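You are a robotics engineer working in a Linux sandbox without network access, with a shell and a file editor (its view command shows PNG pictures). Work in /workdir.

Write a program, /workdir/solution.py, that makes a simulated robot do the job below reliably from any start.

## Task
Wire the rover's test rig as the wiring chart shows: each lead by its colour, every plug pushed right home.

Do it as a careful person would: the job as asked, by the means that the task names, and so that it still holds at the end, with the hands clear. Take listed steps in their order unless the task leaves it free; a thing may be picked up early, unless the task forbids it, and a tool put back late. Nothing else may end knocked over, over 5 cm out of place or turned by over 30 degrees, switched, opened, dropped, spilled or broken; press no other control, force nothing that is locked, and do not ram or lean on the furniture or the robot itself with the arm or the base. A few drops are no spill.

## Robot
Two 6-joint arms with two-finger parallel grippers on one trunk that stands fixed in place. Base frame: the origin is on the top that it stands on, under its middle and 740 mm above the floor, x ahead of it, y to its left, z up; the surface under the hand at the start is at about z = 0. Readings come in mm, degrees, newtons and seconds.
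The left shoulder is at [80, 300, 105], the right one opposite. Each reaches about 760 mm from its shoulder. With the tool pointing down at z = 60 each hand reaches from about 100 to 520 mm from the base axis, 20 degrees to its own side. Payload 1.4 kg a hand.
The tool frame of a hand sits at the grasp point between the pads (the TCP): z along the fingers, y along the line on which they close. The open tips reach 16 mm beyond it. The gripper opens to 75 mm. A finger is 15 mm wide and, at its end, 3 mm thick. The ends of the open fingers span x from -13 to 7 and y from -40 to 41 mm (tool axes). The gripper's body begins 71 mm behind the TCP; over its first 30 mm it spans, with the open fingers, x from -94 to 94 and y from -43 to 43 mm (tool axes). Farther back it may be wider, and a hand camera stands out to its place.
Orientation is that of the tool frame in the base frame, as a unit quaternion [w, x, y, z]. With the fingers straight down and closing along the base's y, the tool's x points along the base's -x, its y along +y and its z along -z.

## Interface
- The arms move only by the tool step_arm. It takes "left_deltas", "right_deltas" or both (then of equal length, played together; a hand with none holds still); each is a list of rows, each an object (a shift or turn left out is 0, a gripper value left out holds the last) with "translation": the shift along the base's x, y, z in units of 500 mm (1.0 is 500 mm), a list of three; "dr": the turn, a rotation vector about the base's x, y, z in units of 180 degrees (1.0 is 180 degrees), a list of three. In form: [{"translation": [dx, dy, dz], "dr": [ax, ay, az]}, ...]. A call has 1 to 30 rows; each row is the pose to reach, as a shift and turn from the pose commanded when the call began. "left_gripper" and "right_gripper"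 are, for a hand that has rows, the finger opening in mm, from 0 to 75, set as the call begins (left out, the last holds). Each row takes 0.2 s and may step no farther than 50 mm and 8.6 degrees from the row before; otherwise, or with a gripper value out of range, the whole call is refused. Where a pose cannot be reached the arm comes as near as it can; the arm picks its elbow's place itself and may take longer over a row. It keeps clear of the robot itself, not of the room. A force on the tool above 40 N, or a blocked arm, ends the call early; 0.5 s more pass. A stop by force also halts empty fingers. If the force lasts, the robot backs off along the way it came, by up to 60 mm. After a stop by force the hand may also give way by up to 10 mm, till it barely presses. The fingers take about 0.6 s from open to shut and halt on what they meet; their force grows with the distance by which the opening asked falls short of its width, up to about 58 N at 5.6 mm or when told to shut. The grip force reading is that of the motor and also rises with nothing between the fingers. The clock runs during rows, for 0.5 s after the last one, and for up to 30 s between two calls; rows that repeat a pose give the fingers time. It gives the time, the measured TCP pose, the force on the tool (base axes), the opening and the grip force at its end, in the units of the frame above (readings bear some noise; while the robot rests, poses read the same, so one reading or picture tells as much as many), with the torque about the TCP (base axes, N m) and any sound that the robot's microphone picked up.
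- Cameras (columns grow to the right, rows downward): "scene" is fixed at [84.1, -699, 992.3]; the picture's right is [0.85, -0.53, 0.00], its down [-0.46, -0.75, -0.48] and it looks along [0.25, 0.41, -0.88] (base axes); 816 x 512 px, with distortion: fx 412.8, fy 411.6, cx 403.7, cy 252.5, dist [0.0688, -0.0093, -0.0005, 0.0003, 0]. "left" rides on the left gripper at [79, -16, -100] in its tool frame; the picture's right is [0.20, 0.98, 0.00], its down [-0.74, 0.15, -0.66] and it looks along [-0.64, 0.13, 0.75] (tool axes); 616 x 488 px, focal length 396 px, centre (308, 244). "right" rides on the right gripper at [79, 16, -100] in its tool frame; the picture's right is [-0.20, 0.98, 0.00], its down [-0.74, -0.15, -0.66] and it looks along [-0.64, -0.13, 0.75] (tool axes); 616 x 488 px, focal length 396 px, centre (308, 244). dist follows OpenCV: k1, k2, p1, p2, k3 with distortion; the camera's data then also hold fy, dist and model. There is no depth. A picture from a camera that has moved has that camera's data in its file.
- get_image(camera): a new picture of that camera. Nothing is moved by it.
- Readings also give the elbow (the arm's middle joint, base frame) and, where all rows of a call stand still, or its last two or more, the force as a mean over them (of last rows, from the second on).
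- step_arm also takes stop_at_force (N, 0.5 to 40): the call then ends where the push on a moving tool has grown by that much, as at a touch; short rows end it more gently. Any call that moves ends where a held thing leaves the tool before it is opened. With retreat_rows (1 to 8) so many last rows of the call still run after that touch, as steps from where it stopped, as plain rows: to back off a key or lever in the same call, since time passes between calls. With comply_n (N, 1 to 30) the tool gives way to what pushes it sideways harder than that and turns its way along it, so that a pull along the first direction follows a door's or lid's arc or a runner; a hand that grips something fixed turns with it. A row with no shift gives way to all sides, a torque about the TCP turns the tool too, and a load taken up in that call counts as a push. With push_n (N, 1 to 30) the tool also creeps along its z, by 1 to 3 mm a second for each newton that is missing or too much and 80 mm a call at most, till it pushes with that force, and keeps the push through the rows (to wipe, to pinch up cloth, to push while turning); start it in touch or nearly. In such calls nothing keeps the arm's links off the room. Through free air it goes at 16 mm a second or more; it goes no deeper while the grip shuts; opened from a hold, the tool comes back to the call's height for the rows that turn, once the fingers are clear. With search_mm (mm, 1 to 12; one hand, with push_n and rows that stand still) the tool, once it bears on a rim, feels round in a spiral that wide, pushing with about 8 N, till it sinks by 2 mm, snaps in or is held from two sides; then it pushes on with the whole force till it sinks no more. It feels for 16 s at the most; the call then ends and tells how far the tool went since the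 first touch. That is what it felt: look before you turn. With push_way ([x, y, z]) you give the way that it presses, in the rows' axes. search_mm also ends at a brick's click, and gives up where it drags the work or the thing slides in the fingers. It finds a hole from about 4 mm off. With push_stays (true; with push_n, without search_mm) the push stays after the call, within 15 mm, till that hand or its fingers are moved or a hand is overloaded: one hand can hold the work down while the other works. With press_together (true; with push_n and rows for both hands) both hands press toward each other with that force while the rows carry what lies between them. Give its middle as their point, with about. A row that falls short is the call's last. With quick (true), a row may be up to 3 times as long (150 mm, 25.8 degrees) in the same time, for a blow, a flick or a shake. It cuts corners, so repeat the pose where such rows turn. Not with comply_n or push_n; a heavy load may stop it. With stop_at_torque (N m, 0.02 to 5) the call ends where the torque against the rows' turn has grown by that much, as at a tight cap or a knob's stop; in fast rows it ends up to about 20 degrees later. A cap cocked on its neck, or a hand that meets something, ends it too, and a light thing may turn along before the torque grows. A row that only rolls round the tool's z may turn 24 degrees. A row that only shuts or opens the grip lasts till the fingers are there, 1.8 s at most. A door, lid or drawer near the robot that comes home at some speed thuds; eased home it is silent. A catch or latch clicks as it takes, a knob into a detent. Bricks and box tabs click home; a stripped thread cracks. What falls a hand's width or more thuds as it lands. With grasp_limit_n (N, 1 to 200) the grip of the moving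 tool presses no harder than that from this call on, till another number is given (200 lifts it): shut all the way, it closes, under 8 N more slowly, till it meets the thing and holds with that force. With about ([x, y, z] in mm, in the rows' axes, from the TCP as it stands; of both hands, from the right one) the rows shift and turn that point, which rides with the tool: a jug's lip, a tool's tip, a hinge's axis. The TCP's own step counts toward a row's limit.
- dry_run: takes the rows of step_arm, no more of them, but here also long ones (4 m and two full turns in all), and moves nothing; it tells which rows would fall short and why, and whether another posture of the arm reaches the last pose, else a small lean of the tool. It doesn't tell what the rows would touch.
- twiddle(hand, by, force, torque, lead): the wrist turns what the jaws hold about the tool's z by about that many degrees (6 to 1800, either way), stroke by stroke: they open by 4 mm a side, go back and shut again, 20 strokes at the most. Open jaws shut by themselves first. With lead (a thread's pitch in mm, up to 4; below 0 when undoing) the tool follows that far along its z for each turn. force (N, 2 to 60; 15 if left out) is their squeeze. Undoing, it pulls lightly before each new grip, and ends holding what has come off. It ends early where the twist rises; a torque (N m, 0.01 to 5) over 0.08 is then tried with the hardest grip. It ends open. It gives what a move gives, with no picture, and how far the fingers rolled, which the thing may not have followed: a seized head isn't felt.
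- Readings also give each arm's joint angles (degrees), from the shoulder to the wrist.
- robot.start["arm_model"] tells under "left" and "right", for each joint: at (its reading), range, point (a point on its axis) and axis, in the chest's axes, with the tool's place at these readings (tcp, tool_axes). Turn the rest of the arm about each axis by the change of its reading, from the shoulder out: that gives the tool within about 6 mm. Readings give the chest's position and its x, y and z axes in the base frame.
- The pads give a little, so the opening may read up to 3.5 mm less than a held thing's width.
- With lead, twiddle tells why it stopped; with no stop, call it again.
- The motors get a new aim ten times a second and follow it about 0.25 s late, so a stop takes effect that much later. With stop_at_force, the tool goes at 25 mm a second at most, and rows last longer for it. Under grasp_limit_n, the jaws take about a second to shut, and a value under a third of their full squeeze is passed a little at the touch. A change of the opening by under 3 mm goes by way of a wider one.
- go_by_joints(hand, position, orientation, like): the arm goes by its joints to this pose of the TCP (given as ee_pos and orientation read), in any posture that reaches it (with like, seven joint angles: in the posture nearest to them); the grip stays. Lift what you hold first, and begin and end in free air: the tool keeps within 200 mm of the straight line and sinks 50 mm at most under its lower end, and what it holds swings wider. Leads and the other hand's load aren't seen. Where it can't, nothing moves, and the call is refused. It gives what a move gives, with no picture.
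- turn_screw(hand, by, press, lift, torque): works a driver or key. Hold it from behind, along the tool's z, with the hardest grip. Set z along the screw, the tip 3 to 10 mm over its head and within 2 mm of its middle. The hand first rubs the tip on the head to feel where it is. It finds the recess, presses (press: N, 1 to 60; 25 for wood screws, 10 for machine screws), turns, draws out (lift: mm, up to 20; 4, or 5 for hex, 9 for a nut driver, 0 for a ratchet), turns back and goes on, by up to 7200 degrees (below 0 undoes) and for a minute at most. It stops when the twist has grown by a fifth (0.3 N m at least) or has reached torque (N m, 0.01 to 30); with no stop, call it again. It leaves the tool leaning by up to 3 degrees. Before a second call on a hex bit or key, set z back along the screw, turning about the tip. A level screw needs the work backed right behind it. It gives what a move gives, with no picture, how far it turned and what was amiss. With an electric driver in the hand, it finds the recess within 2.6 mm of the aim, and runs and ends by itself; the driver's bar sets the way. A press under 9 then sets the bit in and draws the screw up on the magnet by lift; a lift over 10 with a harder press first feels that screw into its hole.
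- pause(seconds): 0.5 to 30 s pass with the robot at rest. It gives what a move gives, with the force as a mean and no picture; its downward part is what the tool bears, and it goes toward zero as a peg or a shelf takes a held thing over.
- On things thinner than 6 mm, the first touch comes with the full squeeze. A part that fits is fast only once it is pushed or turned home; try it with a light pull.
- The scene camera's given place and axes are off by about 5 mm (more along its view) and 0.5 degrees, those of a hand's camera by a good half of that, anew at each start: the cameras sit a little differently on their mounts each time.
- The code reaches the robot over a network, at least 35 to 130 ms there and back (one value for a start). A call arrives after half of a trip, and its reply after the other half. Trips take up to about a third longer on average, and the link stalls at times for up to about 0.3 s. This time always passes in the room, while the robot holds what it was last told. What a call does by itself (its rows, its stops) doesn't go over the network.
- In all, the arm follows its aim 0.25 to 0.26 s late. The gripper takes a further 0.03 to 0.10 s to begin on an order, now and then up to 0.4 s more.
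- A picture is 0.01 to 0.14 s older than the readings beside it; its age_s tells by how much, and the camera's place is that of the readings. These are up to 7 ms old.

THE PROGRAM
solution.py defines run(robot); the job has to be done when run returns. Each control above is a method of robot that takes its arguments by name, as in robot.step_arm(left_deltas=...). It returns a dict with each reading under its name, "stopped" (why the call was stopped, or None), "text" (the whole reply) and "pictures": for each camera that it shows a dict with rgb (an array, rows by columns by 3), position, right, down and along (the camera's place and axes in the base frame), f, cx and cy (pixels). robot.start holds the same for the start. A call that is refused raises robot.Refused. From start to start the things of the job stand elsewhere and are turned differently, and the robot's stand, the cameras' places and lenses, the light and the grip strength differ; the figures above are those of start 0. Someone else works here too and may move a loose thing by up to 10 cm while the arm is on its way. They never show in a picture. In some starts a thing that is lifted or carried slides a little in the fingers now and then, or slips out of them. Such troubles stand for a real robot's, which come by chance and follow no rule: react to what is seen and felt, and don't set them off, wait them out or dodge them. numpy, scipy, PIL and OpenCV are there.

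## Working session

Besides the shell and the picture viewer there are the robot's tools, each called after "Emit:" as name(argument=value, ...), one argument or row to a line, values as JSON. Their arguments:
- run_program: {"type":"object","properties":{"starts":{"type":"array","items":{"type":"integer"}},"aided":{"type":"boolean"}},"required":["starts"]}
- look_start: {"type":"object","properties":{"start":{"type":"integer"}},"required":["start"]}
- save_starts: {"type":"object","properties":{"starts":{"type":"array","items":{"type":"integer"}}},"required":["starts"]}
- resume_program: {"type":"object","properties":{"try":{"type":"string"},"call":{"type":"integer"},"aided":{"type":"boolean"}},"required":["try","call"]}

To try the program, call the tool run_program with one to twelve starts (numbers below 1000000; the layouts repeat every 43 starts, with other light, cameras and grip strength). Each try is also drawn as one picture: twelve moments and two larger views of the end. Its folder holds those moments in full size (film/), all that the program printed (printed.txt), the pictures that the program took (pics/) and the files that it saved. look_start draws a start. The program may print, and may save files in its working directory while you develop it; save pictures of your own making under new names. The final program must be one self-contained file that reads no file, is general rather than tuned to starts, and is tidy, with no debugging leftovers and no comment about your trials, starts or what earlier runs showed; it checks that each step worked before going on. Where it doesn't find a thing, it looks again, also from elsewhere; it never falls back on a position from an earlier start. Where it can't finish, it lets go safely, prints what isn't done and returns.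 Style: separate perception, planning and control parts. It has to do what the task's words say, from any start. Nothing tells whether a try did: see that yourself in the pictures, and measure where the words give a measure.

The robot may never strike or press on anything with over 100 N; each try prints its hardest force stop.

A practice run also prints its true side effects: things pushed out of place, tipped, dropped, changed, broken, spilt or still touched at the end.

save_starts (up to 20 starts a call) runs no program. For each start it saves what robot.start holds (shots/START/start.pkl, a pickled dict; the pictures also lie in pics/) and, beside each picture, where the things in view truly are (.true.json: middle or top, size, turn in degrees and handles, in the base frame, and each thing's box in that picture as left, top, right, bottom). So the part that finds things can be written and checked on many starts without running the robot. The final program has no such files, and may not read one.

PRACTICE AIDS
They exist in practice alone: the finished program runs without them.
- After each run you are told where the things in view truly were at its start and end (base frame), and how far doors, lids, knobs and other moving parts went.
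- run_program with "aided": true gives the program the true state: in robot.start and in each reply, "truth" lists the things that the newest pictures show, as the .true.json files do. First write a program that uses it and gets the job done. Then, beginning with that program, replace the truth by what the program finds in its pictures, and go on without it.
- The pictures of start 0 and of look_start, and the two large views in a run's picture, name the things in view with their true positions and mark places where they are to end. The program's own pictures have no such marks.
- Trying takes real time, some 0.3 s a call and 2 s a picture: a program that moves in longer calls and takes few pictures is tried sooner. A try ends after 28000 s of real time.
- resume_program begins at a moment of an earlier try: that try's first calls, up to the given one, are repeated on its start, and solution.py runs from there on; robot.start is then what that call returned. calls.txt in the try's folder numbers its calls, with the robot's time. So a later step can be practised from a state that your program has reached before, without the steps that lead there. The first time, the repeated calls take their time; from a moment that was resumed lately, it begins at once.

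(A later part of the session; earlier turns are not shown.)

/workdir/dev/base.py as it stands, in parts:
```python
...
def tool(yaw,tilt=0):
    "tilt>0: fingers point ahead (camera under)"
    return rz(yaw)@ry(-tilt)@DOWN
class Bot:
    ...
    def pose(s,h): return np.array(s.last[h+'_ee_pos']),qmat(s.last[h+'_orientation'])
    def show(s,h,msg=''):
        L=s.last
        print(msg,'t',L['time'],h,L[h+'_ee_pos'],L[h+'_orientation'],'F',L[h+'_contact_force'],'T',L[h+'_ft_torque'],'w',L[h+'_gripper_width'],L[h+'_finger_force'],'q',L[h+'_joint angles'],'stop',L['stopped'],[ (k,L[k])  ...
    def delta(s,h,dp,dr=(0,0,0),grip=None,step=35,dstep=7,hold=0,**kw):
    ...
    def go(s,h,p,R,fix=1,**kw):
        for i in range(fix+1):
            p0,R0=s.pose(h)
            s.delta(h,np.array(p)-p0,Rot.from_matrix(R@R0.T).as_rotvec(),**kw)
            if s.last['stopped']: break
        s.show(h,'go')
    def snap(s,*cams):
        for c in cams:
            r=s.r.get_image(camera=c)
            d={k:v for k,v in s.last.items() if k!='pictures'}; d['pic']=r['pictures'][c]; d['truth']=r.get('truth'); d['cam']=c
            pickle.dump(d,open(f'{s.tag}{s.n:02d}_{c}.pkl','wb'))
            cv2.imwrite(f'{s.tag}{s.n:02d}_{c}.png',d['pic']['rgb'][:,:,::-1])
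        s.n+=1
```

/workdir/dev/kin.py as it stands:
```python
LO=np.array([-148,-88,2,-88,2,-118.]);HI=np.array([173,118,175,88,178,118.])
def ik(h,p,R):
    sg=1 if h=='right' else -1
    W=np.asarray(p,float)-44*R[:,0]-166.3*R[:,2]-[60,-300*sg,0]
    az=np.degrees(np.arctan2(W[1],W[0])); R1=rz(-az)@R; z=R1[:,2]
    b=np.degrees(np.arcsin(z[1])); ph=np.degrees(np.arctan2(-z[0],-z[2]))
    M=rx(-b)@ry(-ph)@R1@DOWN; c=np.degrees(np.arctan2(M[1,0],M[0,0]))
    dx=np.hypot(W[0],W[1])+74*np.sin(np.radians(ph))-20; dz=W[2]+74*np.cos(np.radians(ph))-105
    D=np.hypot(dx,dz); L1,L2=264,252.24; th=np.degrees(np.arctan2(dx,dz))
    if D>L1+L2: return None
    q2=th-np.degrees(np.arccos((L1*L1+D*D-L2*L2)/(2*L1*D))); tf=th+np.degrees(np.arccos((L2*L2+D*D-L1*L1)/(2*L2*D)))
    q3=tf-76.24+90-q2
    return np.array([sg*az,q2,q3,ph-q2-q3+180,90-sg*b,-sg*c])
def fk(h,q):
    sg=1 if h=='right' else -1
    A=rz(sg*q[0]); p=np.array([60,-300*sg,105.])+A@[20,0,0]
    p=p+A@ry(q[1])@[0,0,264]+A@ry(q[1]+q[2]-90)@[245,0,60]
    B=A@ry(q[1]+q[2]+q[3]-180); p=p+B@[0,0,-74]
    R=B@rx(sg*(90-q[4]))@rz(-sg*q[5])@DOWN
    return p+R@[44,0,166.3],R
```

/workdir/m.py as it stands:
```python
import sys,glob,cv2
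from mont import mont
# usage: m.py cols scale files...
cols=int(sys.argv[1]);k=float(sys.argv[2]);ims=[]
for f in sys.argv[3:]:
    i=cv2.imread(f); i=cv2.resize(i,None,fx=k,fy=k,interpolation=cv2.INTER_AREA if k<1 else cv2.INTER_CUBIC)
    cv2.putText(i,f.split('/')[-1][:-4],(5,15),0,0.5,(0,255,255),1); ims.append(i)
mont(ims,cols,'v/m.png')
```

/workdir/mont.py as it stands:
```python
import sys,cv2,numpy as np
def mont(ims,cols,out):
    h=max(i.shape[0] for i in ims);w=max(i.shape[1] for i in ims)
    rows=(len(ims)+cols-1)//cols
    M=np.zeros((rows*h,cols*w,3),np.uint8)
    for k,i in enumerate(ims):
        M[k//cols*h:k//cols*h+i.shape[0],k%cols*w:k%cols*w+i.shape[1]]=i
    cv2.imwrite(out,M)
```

View /workdir/v/m.png

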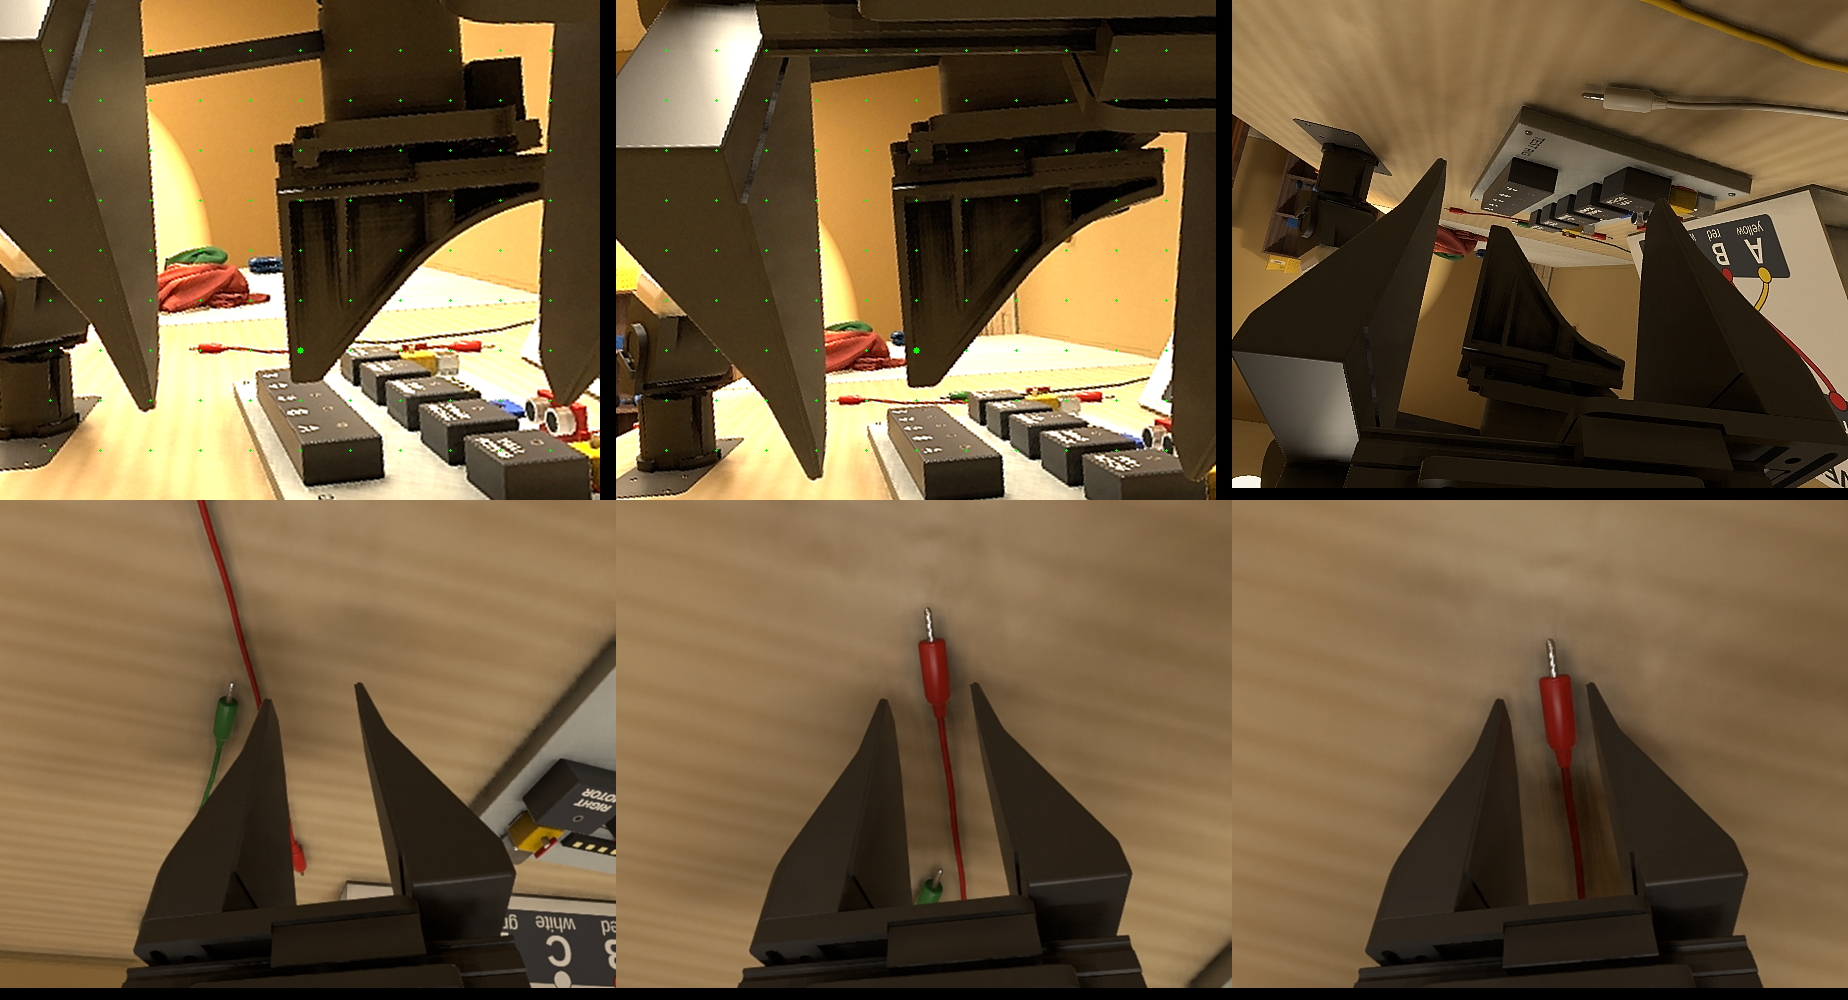

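```bash
cd /workdir; cat > dev/e3.py <<'E'
def plugs(b,col):
    print('   truth',[(t['centre'],t['yaw'],t['tilt']) for t in (b.r.get_image(camera='scene').get('truth') or []) if t['name']==col+' jack plug'])
def run(robot):
    b=Bot(robot)
    R=tool(16,-40)
    b.go('right',[192,-590,30],R,grip=24); b.snap('right')
    b.delta('right',[0,0,-30],stop_at_force=6,step=5); b.show('right','down'); b.snap('right')
    b.delta('right',[0,0,3],step=5); b.show('right','up')
    b.delta('right',[0,0,0],grip=0,hold=3); b.show('right','shut'); b.snap('right'); print(b.last['text'])
    b.delta('right',[0,0,60]); b.show('right','lift'); b.snap('right','scene'); plugs(b,'red')
    b.go('right',[220,-500,150],tool(0,0)); b.snap('right','scene'); plugs(b,'red')
    b.go('right',[220,-20,130],tool(0,0)); plugs(b,'red')
    b.go('left',[240,190,150],tool(-90,35)); b.snap('left','right','scene')
    b.go('right',[240,-20,150],tool(0,30)); b.snap('left','right','scene'); plugs(b,'red')
E
cat dev/base.py dev/kin.py dev/e3.py > solution.py; tail -3 runs/005_start12/calls.txt
```

```text
22 28.3 s step_arm
23 28.5 s get_image
24 28.7 s get_image
```

Emit:
resume_program(
  try="005_start12",
  call=29,
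  aided=true,
)

```text
refused: call: 1 to 24 in that try
```

Emit:
resume_program(
  try="005_start12",
  call=24,
  aided=true,
)

```text
start 12: the program ran to its end; ended at 53 s after 31 calls; force stops 0; side effects: rig red lead a is still touched; picture: runs/006_start12/film.png
truly, at the start (base frame, mm): yellow patch lead middle [338.0, 108.0, 3.0]; yellow jack plug middle [184.0, 108.0, 6.0], turned -90.0 degrees; yellow jack plug middle [490.0, 112.0, 6.0], turned -88.0 degrees; red patch lead middle [331.0, -541.0, 3.0]; red jack plug middle [186.0, -589.0, 6.0], turned -72.0 degrees; red jack plug middle [477.0, -494.0, 6.0], turned -72.0 degrees; white patch lead middle [457.0, 88.0, 3.0]; white jack plug middle [314.0, 36.0, 6.0], turned -70.0 degrees; white jack plug middle [601.0, 142.0, 6.0], turned -70.0 degrees; green patch lead middle [478.0, -595.0, 3.0]; green jack plug middle [328.0, -564.0, 6.0], turned -96.0 degrees; green jack plug middle [625.0, -636.0, 6.0], turned -106.0 degrees; blue patch lead middle [301.0, 290.0, 3.0]; blue jack plug middle [151.0, 260.0, 6.0], turned -78.0 degrees; blue jack plug middle [451.0, 322.0, 6.0], turned -78.0 degrees; test rig middle [339.0, -196.0, 22.0], turned -96.0 degrees
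truly, at the end (base frame, mm): yellow patch lead middle [338.0, 108.0, 3.0]; yellow jack plug middle [184.0, 108.0, 6.0], turned -90.0 degrees; yellow jack plug middle [490.0, 112.0, 6.0], turned -88.0 degrees; red patch lead middle [272.0, -88.0, 102.0]; red jack plug middle [259.0, -20.0, 141.0], turned -79.0 degrees; red jack plug middle [228.0, -193.0, 11.0], turned 162.0 degrees; white patch lead middle [457.0, 88.0, 3.0]; white jack plug middle [314.0, 36.0, 6.0], turned -70.0 degrees; white jack plug middle [601.0, 142.0, 6.0], turned -70.0 degrees; green patch lead middle [478.0, -595.0, 3.0]; green jack plug middle [328.0, -564.0, 6.0], turned -96.0 degrees; green jack plug middle [625.0, -636.0, 6.0], turned -106.0 degrees; blue patch lead middle [301.0, 290.0, 3.0]; blue jack plug middle [151.0, 260.0, 6.0], turned -78.0 degrees; blue jack plug middle [451.0, 322.0, 6.0], turned -78.0 degrees; test rig middle [339.0, -196.0, 22.0], turned -96.0 degrees
s on the row's line, as far along as the tool got []
up t 33.4 right [190.2, -591.4, 25.7] [-0.353, -0.128, 0.925, -0.052] F [-1.4, 0.3, 0.4] T [0.04, -0.1, 0.03] w 23.8 0.1 q [-43.2, 37.5, 0.0, 96.5, 70.6, 125.0, -51.0] stop None []
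shut t 35.0 right [190.3, -591.4, 25.8] [-0.353, -0.128, 0.925, -0.052] F [-2.4, 0.9, 0.4] T [0.06, -0.03, 0.01] w 10.5 56.7 q [-43.1, 37.5, 0.0, 96.5, 70.6, 125.0, -51.0] stop None []
time: 35.0
left_ee_pos: [330.6, 229.4, 120.8]
left_orientation: [-0.001, -0.006, 1.0, 0.003]
left_contact_force: [0.5, 0.0, -0.1]
left_mean force: [-0.06, -0.42, 0.24]
left_ft_torque: [-0.06, 0.0, -0.01]
left_gripper_width: 75.1
left_finger_force: 0.0
left_joint angles: [12.7, 11.2, 0.0, 93.3, 75.7, 90.3, 13.4]
left_elbow: [126.0, 281.5, 364.6]
right_ee_pos: [190.3, -591.4, 25.8]
right_orientation: [-0.353, -0.128, 0.925, -0.052]
right_contact_force: [-2.4, 0.9, 0.4]
right_mean force: [-1.64, 0.52, 0.09]
right_ft_torque: [0.06, -0.03, 0.01]
right_gripper_width: 10.5
right_finger_force: 56.7
right_joint angles: [-43.1, 37.5, 0.0, 96.5, 70.6, 125.0, -51.0]
right_elbow: [195.0, -422.4, 315.8]
right joints allow a turn about the tool's z of: [170.0, -60.0]
chest position: [-0.0, 0.0, 105.1]
chest axes: [[1.0, 0.0, 0.0], [0.0, 1.0, 0.0], [0.0, 0.0, 1.0]]
lift t 36.2 right [192.0, -591.7, 75.5] [-0.354, -0.128, 0.925, -0.051] F [-0.2, 0.2, -2.0] T [0.01, -0.19, 0.03] w 10.5 57.0 q [-43.1, 33.2, 0.0, 91.2, 80.3, 124.9, -50.9] stop None []
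   truth [([186.0, -592.0, 58.0], -69.0, 91), ([469.0, -496.0, 6.0], -72.0, 90)]
go t 39.7 right [215.3, -492.7, 146.9] [-0.013, 0.003, 1.0, 0.02] F [4.7, -3.8, 2.4] T [-0.01, 0.12, 0.1] w 10.5 56.7 q [-44.5, 3.7, 0.0, 96.2, 82.9, 89.4, -44.1] stop None []
   truth [([223.0, -493.0, 130.0], -80.0, 50), ([461.0, -492.0, 9.0], -94.0, 72)]
go t 44.6 right [220.4, -20.3, 130.4] [0.007, 0.007, 1.0, -0.006] F [-3.8, -6.0, -4.4] T [0.07, -0.05, 0.09] w 10.5 57.0 q [54.3, 16.4, 0.0, 84.4, 79.4, 91.0, 55.1] stop None []
   truth [([229.0, -21.0, 113.0], -80.0, 48), ([220.0, -220.0, 9.0], 167.0, 72)]
go t 49.2 left [238.3, 188.9, 149.2] [0.215, 0.682, 0.664, -0.216] F [3.7, -3.9, 2.8] T [0.09, -0.05, 0.13] w 75.1 0.1 q [15.8, -21.7, 0.0, 118.0, 73.4, 55.9, -72.7] stop None []
go t 52.3 right [242.8, -20.9, 150.9] [0.265, 0.006, 0.964, 0.0] F [4.2, 5.6, 3.5] T [-0.04, 0.14, 0.05] w 10.5 56.8 q [64.1, 4.5, 0.0, 94.7, 66.4, 117.4, 61.3] stop None []
   truth [([259.0, -20.0, 141.0], -79.0, 18), ([228.0, -193.0, 11.0], 162.0, 68)]
```

```bash
cd /workdir; head -4 runs/006_start12/printed.txt; python3 m.py 3 0.8 runs/006_start12/e0{1,2,3}_right.png runs/006_start12/e04_{right,scene}.png runs/006_start12/e05_{left,right,scene}.png runs/006_start12/e06_left.png
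```

```text
go t 30.2 right [191.1, -590.9, 32.0] [-0.341, -0.124, 0.93, -0.052] F [-6.8, 4.5, 1.4] T [0.07, -0.18, 0.01] w 24.1 0.1 q [-43.3, 35.9, 0.0, 96.5, 70.9, 124.0, -51.4] stop None []
down t 32.3 right [189.9, -591.5, 25.6] [-0.353, -0.128, 0.925, -0.051] F [-2.3, 1.5, 1.3] T [-0.02, -0.24, 0.09] w 23.9 0.0 q [-43.2, 37.5, 0.0, 96.5, 70.6, 124.9, -51.1] stop stopped in row 6 (right hand): the force on the tool changed by as much as was asked; the commanded pose now lies on the row's line, as far along as the tool got []
up t 33.4 right [190.2, -591.4, 25.7] [-0.353, -0.128, 0.925, -0.052] F [-1.4, 0.3, 0.4] T [0.04, -0.1, 0.03] w 23.8 0.1 q [-43.2, 37.5, 0.0, 96.5, 70.6, 125.0, -51.0] stop None []
shut t 35.0 right [190.3, -591.4, 25.8] [-0.353, -0.128, 0.925, -0.052] F [-2.4, 0.9, 0.4] T [0.06, -0.03, 0.01] w 10.5 56.7 q [-43.1, 37.5, 0.0, 96.5, 70.6, 125.0, -51.0] stop None []
```

View /workdir/v/m.png

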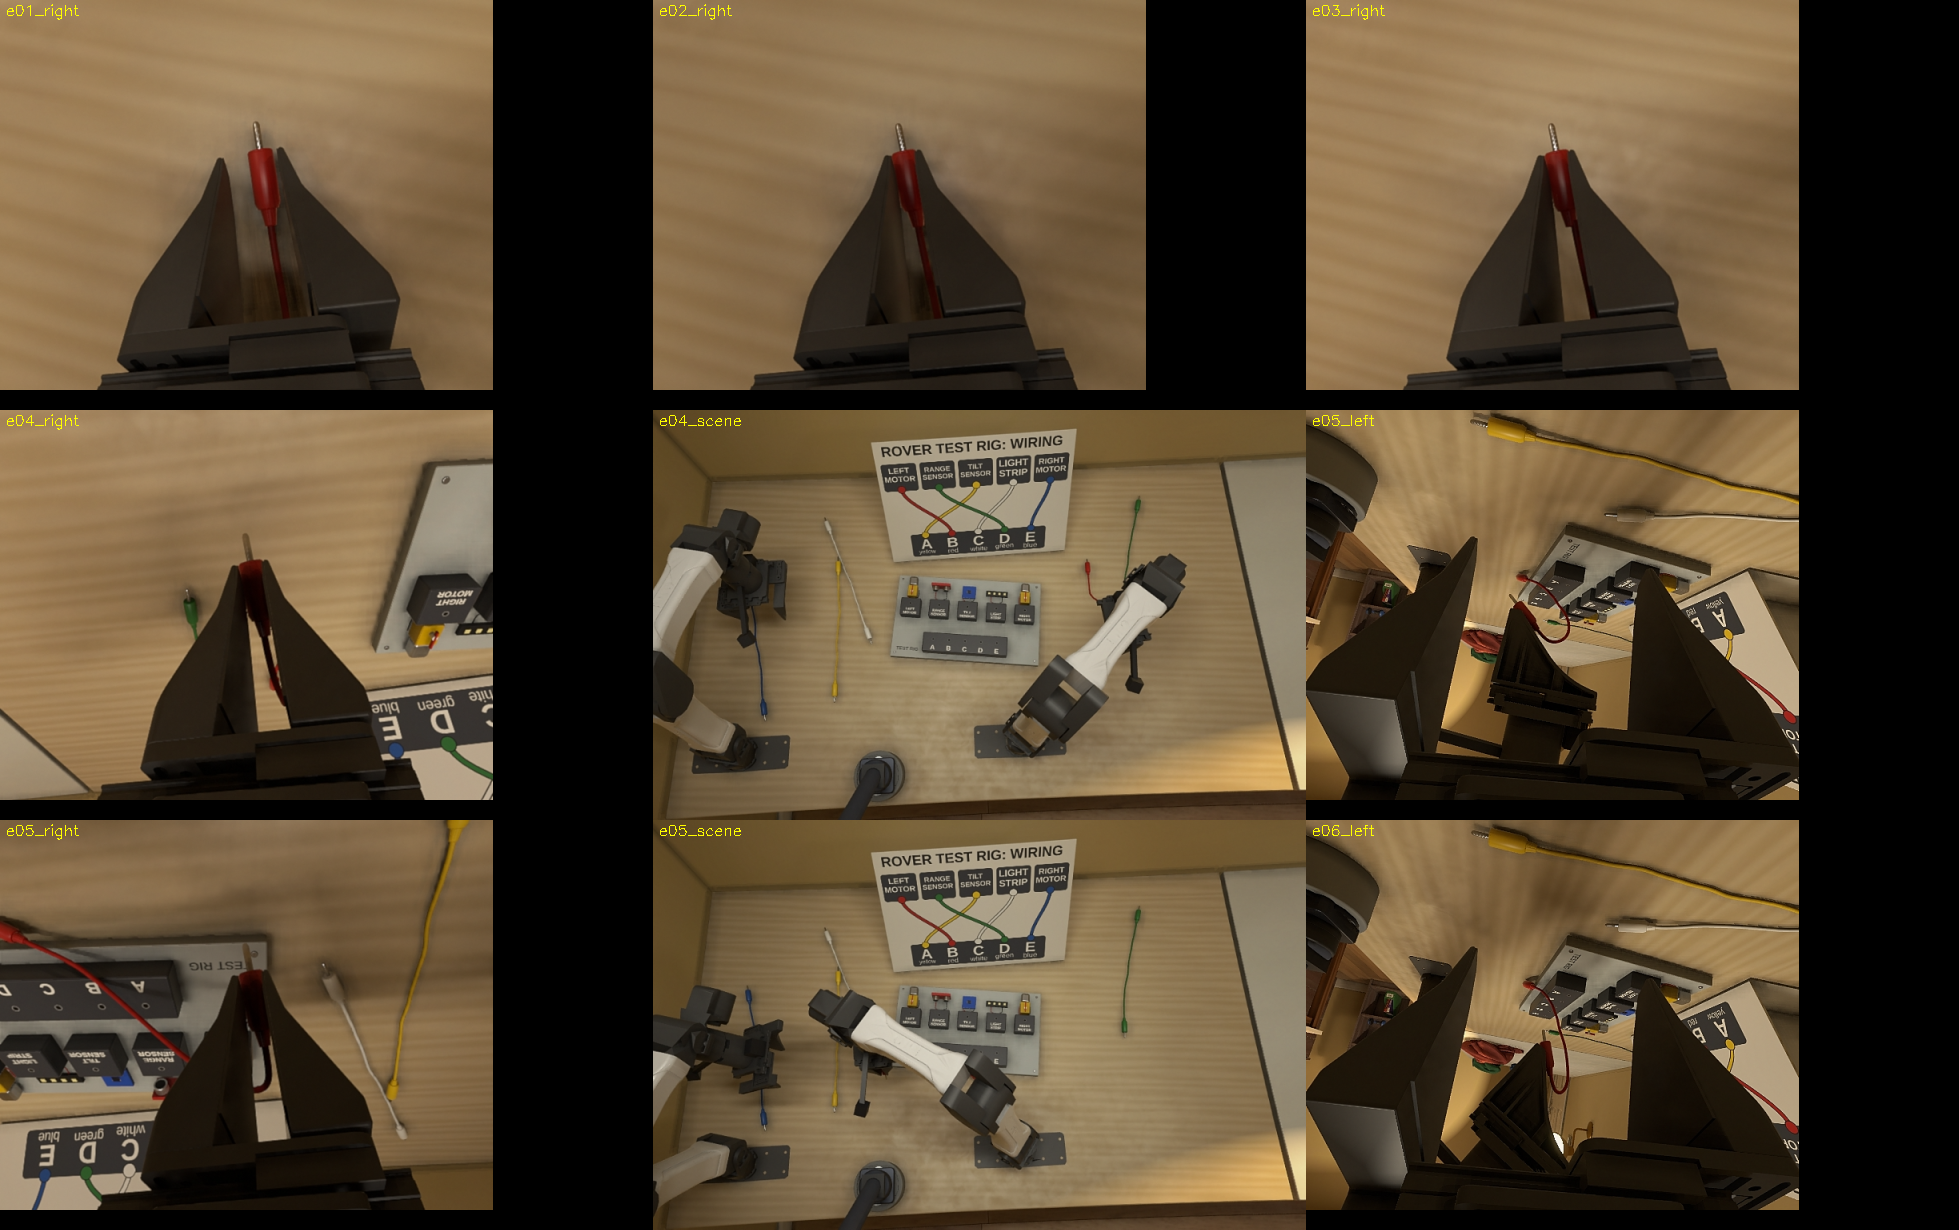

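```bash
cd /workdir; cat > z.py <<'E'
import sys,cv2
from mont import mont
# z.py cols scale x y w h gain files
cols=int(sys.argv[1]);k=float(sys.argv[2]);x,y,w,h=map(int,sys.argv[3:7]);g=float(sys.argv[7]);ims=[]
for f in sys.argv[8:]:
    i=cv2.convertScaleAbs(cv2.imread(f)[y:y+h,x:x+w],alpha=g); i=cv2.resize(i,None,fx=k,fy=k,interpolation=cv2.INTER_CUBIC)
    cv2.putText(i,f.split('/')[-1][:-4],(5,15),0,0.5,(0,255,255),1); ims.append(i)
mont(ims,cols,'v/m.png')
E
python3 z.py 4 2.2 200 140 200 240 2 runs/006_start12/e0{5,6}_left.png runs/006_start12/e0{2,4}_right.png
```

```text
(no output)
```

View /workdir/v/m.png

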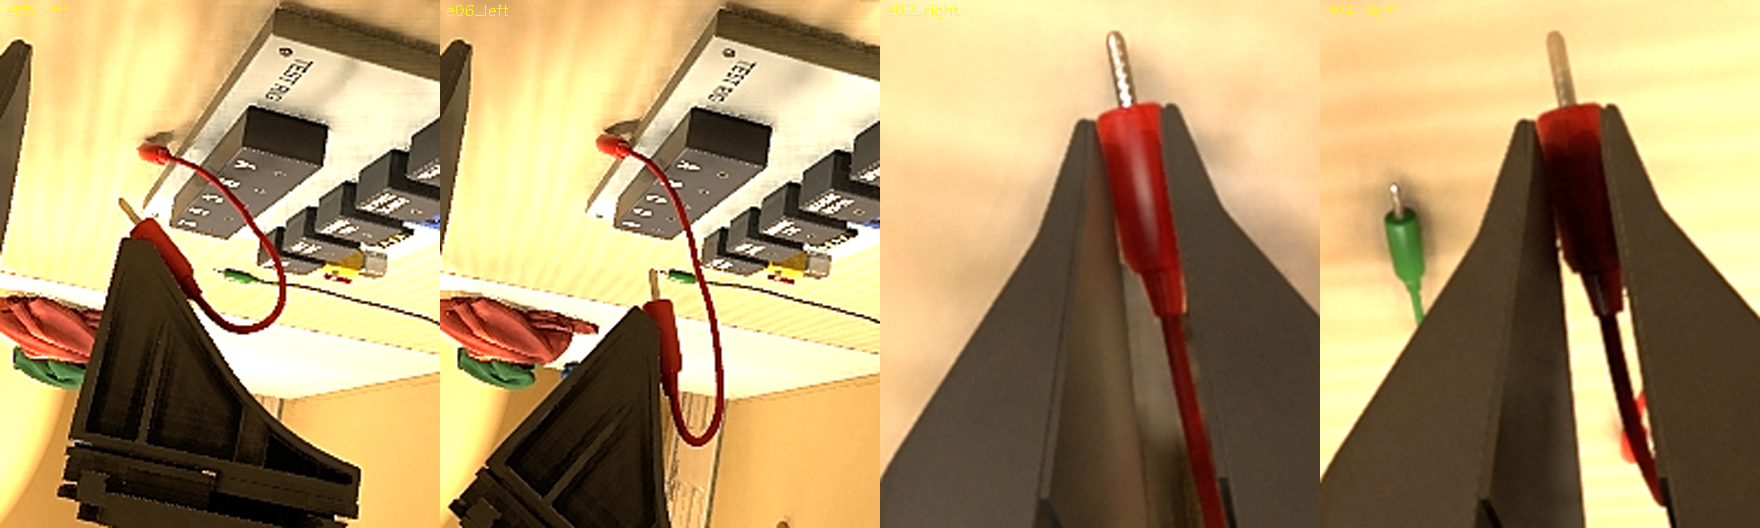

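```bash
cd /workdir; cat > dev/e4.py <<'E'
def run(robot):
    b=Bot(robot)
    def s(m):
        L=b.last; p,R=b.pose('right'); print(m,L['time'],p,np.round(np.degrees(Rot.from_matrix(R@R0.T).as_rotvec()),1),L['right_contact_force'],L.get('right_mean force'),bool(L['stopped']))
    for tl in (0,-30,-42):
        R0=tool(16,tl)
        b.go('right',[140,-680,34],R0,grip=24)
        for i in range(14):
            b.delta('right',[0,0,-3],hold=2); s(f'tilt {tl} down {3*i+3}')
        b.snap('right')
        for i in range(7):
            b.delta('right',[0,0,6],hold=2); s(f'tilt {tl} up {6*i+6}')
    R0=tool(0,0)
    b.go('right',[290,-200,90],R0)
    for ax in range(3):
        for d in [1]*6+[-1]*8+[2]*2:
            b.delta('right',np.eye(3)[ax]*d); s(f'ax {ax} {d}')
    b.r.pause(seconds=2); b.delta('right',[0,0,0]); s('pause')
E
cat dev/base.py dev/kin.py dev/e4.py > solution.py
```

```text
(no output)
```

Emit:
run_program(
  starts=[12],
)

```text
start 12: the program ran to its end; ended at 136 s after 124 calls; force stops 0; side effects: none; picture: runs/007_start12/film.png
truly, at the start (base frame, mm): yellow patch lead middle [338.0, 108.0, 3.0]; yellow jack plug middle [184.0, 108.0, 6.0], turned -90.0 degrees; yellow jack plug middle [490.0, 112.0, 6.0], turned -88.0 degrees; red patch lead middle [331.0, -541.0, 3.0]; red jack plug middle [186.0, -589.0, 6.0], turned -72.0 degrees; red jack plug middle [477.0, -494.0, 6.0], turned -72.0 degrees; white patch lead middle [457.0, 88.0, 3.0]; white jack plug middle [314.0, 36.0, 6.0], turned -70.0 degrees; white jack plug middle [601.0, 142.0, 6.0], turned -70.0 degrees; green patch lead middle [478.0, -595.0, 3.0]; green jack plug middle [328.0, -564.0, 6.0], turned -96.0 degrees; green jack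 plug middle [625.0, -636.0, 6.0], turned -106.0 degrees; blue patch lead middle [301.0, 290.0, 3.0]; blue jack plug middle [151.0, 260.0, 6.0], turned -78.0 degrees; blue jack plug middle [451.0, 322.0, 6.0], turned -78.0 degrees; test rig middle [339.0, -196.0, 22.0], turned -96.0 degrees
truly, at the end (base frame, mm): yellow patch lead middle [338.0, 108.0, 3.0]; yellow jack plug middle [184.0, 108.0, 6.0], turned -90.0 degrees; yellow jack plug middle [490.0, 112.0, 6.0], turned -88.0 degrees; red patch lead middle [331.0, -541.0, 3.0]; red jack plug middle [186.0, -589.0, 6.0], turned -72.0 degrees; red jack plug middle [477.0, -494.0, 6.0], turned -72.0 degrees; white patch lead middle [457.0, 88.0, 3.0]; white jack plug middle [314.0, 36.0, 6.0], turned -70.0 degrees; white jack plug middle [601.0, 142.0, 6.0], turned -70.0 degrees; green patch lead middle [478.0, -595.0, 3.0]; green jack plug middle [328.0, -564.0, 6.0], turned -96.0 degrees; green jack plug middle [625.0, -636.0, 6.0], turned -106.0 degrees; blue patch lead middle [301.0, 290.0, 3.0]; blue jack plug middle [151.0, 260.0, 6.0], turned -78.0 degrees; blue jack plug middle [451.0, 322.0, 6.0], turned -78.0 degrees; test rig middle [339.0, -196.0, 22.0], turned -96.0 degrees
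se
ax 1 1 108.3 [ 296.  -196.6   91.4] [ 0.2 -0.7 -1.5] [-1.5, -1.3, 0.2] None False
ax 1 1 109.2 [ 296.  -196.2   91.4] [ 0.2 -0.7 -1.6] [-2.2, -1.5, -1.3] None False
ax 1 1 110.0 [ 295.8 -195.5   91.3] [ 0.2 -0.7 -1.8] [-2.0, -2.3, -0.2] None False
ax 1 -1 110.8 [ 296.  -195.6   91.3] [ 0.2 -0.7 -1.8] [-3.0, -1.5, -0.7] None False
ax 1 -1 111.7 [ 296.  -195.6   91.3] [ 0.2 -0.7 -1.8] [-1.9, -1.5, -1.5] None False
ax 1 -1 112.6 [ 296.2 -195.9   91.3] [ 0.2 -0.7 -1.8] [-2.3, -1.7, -0.7] None False
ax 1 -1 113.4 [ 296.3 -196.4   91.3] [ 0.2 -0.7 -1.8] [-0.5, -0.1, -0.5] None False
ax 1 -1 114.3 [ 296.4 -196.6   91.3] [ 0.2 -0.7 -1.9] [-1.4, 1.1, 0.0] None False
ax 1 -1 115.2 [ 296.6 -196.9   91.3] [ 0.2 -0.7 -1.9] [-0.7, 1.4, 0.4] None False
ax 1 -1 116.0 [ 296.6 -197.1   91.4] [ 0.2 -0.7 -1.9] [0.1, 1.2, -0.3] None False
ax 1 -1 116.9 [ 297.1 -197.9   91.3] [ 0.2 -0.7 -2.2] [0.4, 1.9, 1.1] None False
ax 1 2 117.7 [ 297.  -197.6   91.2] [ 0.2 -0.7 -2.2] [-1.0, 0.8, 1.0] None False
ax 1 2 118.7 [ 296.6 -196.7   91.5] [ 0.2 -0.7 -2.1] [0.0, -0.9, 1.0] None False
ax 2 1 119.5 [ 296.8 -197.1   91.6] [ 0.2 -0.7 -2.1] [-0.5, 0.1, 0.1] None False
ax 2 1 120.4 [ 296.7 -196.9   91.6] [ 0.2 -0.7 -1.9] [-0.9, -0.8, -0.4] None False
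ax 2 1 121.2 [ 296.8 -197.2   91.7] [ 0.2 -0.7 -2.1] [-2.0, -0.3, -1.6] None False
ax 2 1 122.1 [ 296.6 -197.    91.8] [ 0.2 -0.7 -1.9] [-3.2, -1.5, -2.8] None False
ax 2 1 123.0 [ 296.7 -196.9   91.9] [ 0.2 -0.7 -1.9] [-4.1, -0.7, -3.0] None False
ax 2 1 123.8 [ 296.7 -196.6   92.2] [ 0.2 -0.7 -1.9] [-3.8, -1.1, -3.1] None False
ax 2 -1 124.6 [ 297.1 -197.    92.3] [ 0.3 -0.8 -2.1] [-3.2, -0.5, -2.7] None False
ax 2 -1 125.5 [ 297.1 -196.6   92.3] [ 0.3 -0.8 -2.1] [-3.5, -1.9, -2.4] None False
ax 2 -1 126.3 [ 297.5 -196.8   92.2] [ 0.3 -0.8 -2.1] [-3.4, -1.5, -2.0] None False
ax 2 -1 127.2 [ 297.5 -196.7   92.2] [ 0.3 -0.8 -2.1] [-1.7, -1.5, -1.0] None False
ax 2 -1 128.2 [ 297.6 -196.6   92.2] [ 0.3 -0.9 -2.1] [-0.3, -0.3, -0.1] None False
ax 2 -1 129.1 [ 297.7 -196.6   92.1] [ 0.3 -0.9 -2.1] [0.7, 0.0, 0.6] None False
ax 2 -1 129.9 [ 297.7 -196.6   92.1] [ 0.3 -0.9 -2.1] [-0.6, 0.4, -0.1] None False
ax 2 -1 130.8 [ 297.7 -196.5   92.1] [ 0.3 -0.9 -2.1] [0.1, 0.0, 1.4] None False
ax 2 2 131.6 [ 297.7 -196.5   92.1] [ 0.3 -0.9 -2.1] [-0.4, 0.5, 0.4] None False
ax 2 2 132.5 [ 297.6 -196.5   92.2] [ 0.2 -0.9 -2.1] [-1.8, -1.6, -0.7] None False
pause 136.0 [ 297.7 -196.5   92.2] [ 0.3 -0.9 -2.1] [-1.4, -0.6, -0.5] [-1.13, -0.19, -1.15] False
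```

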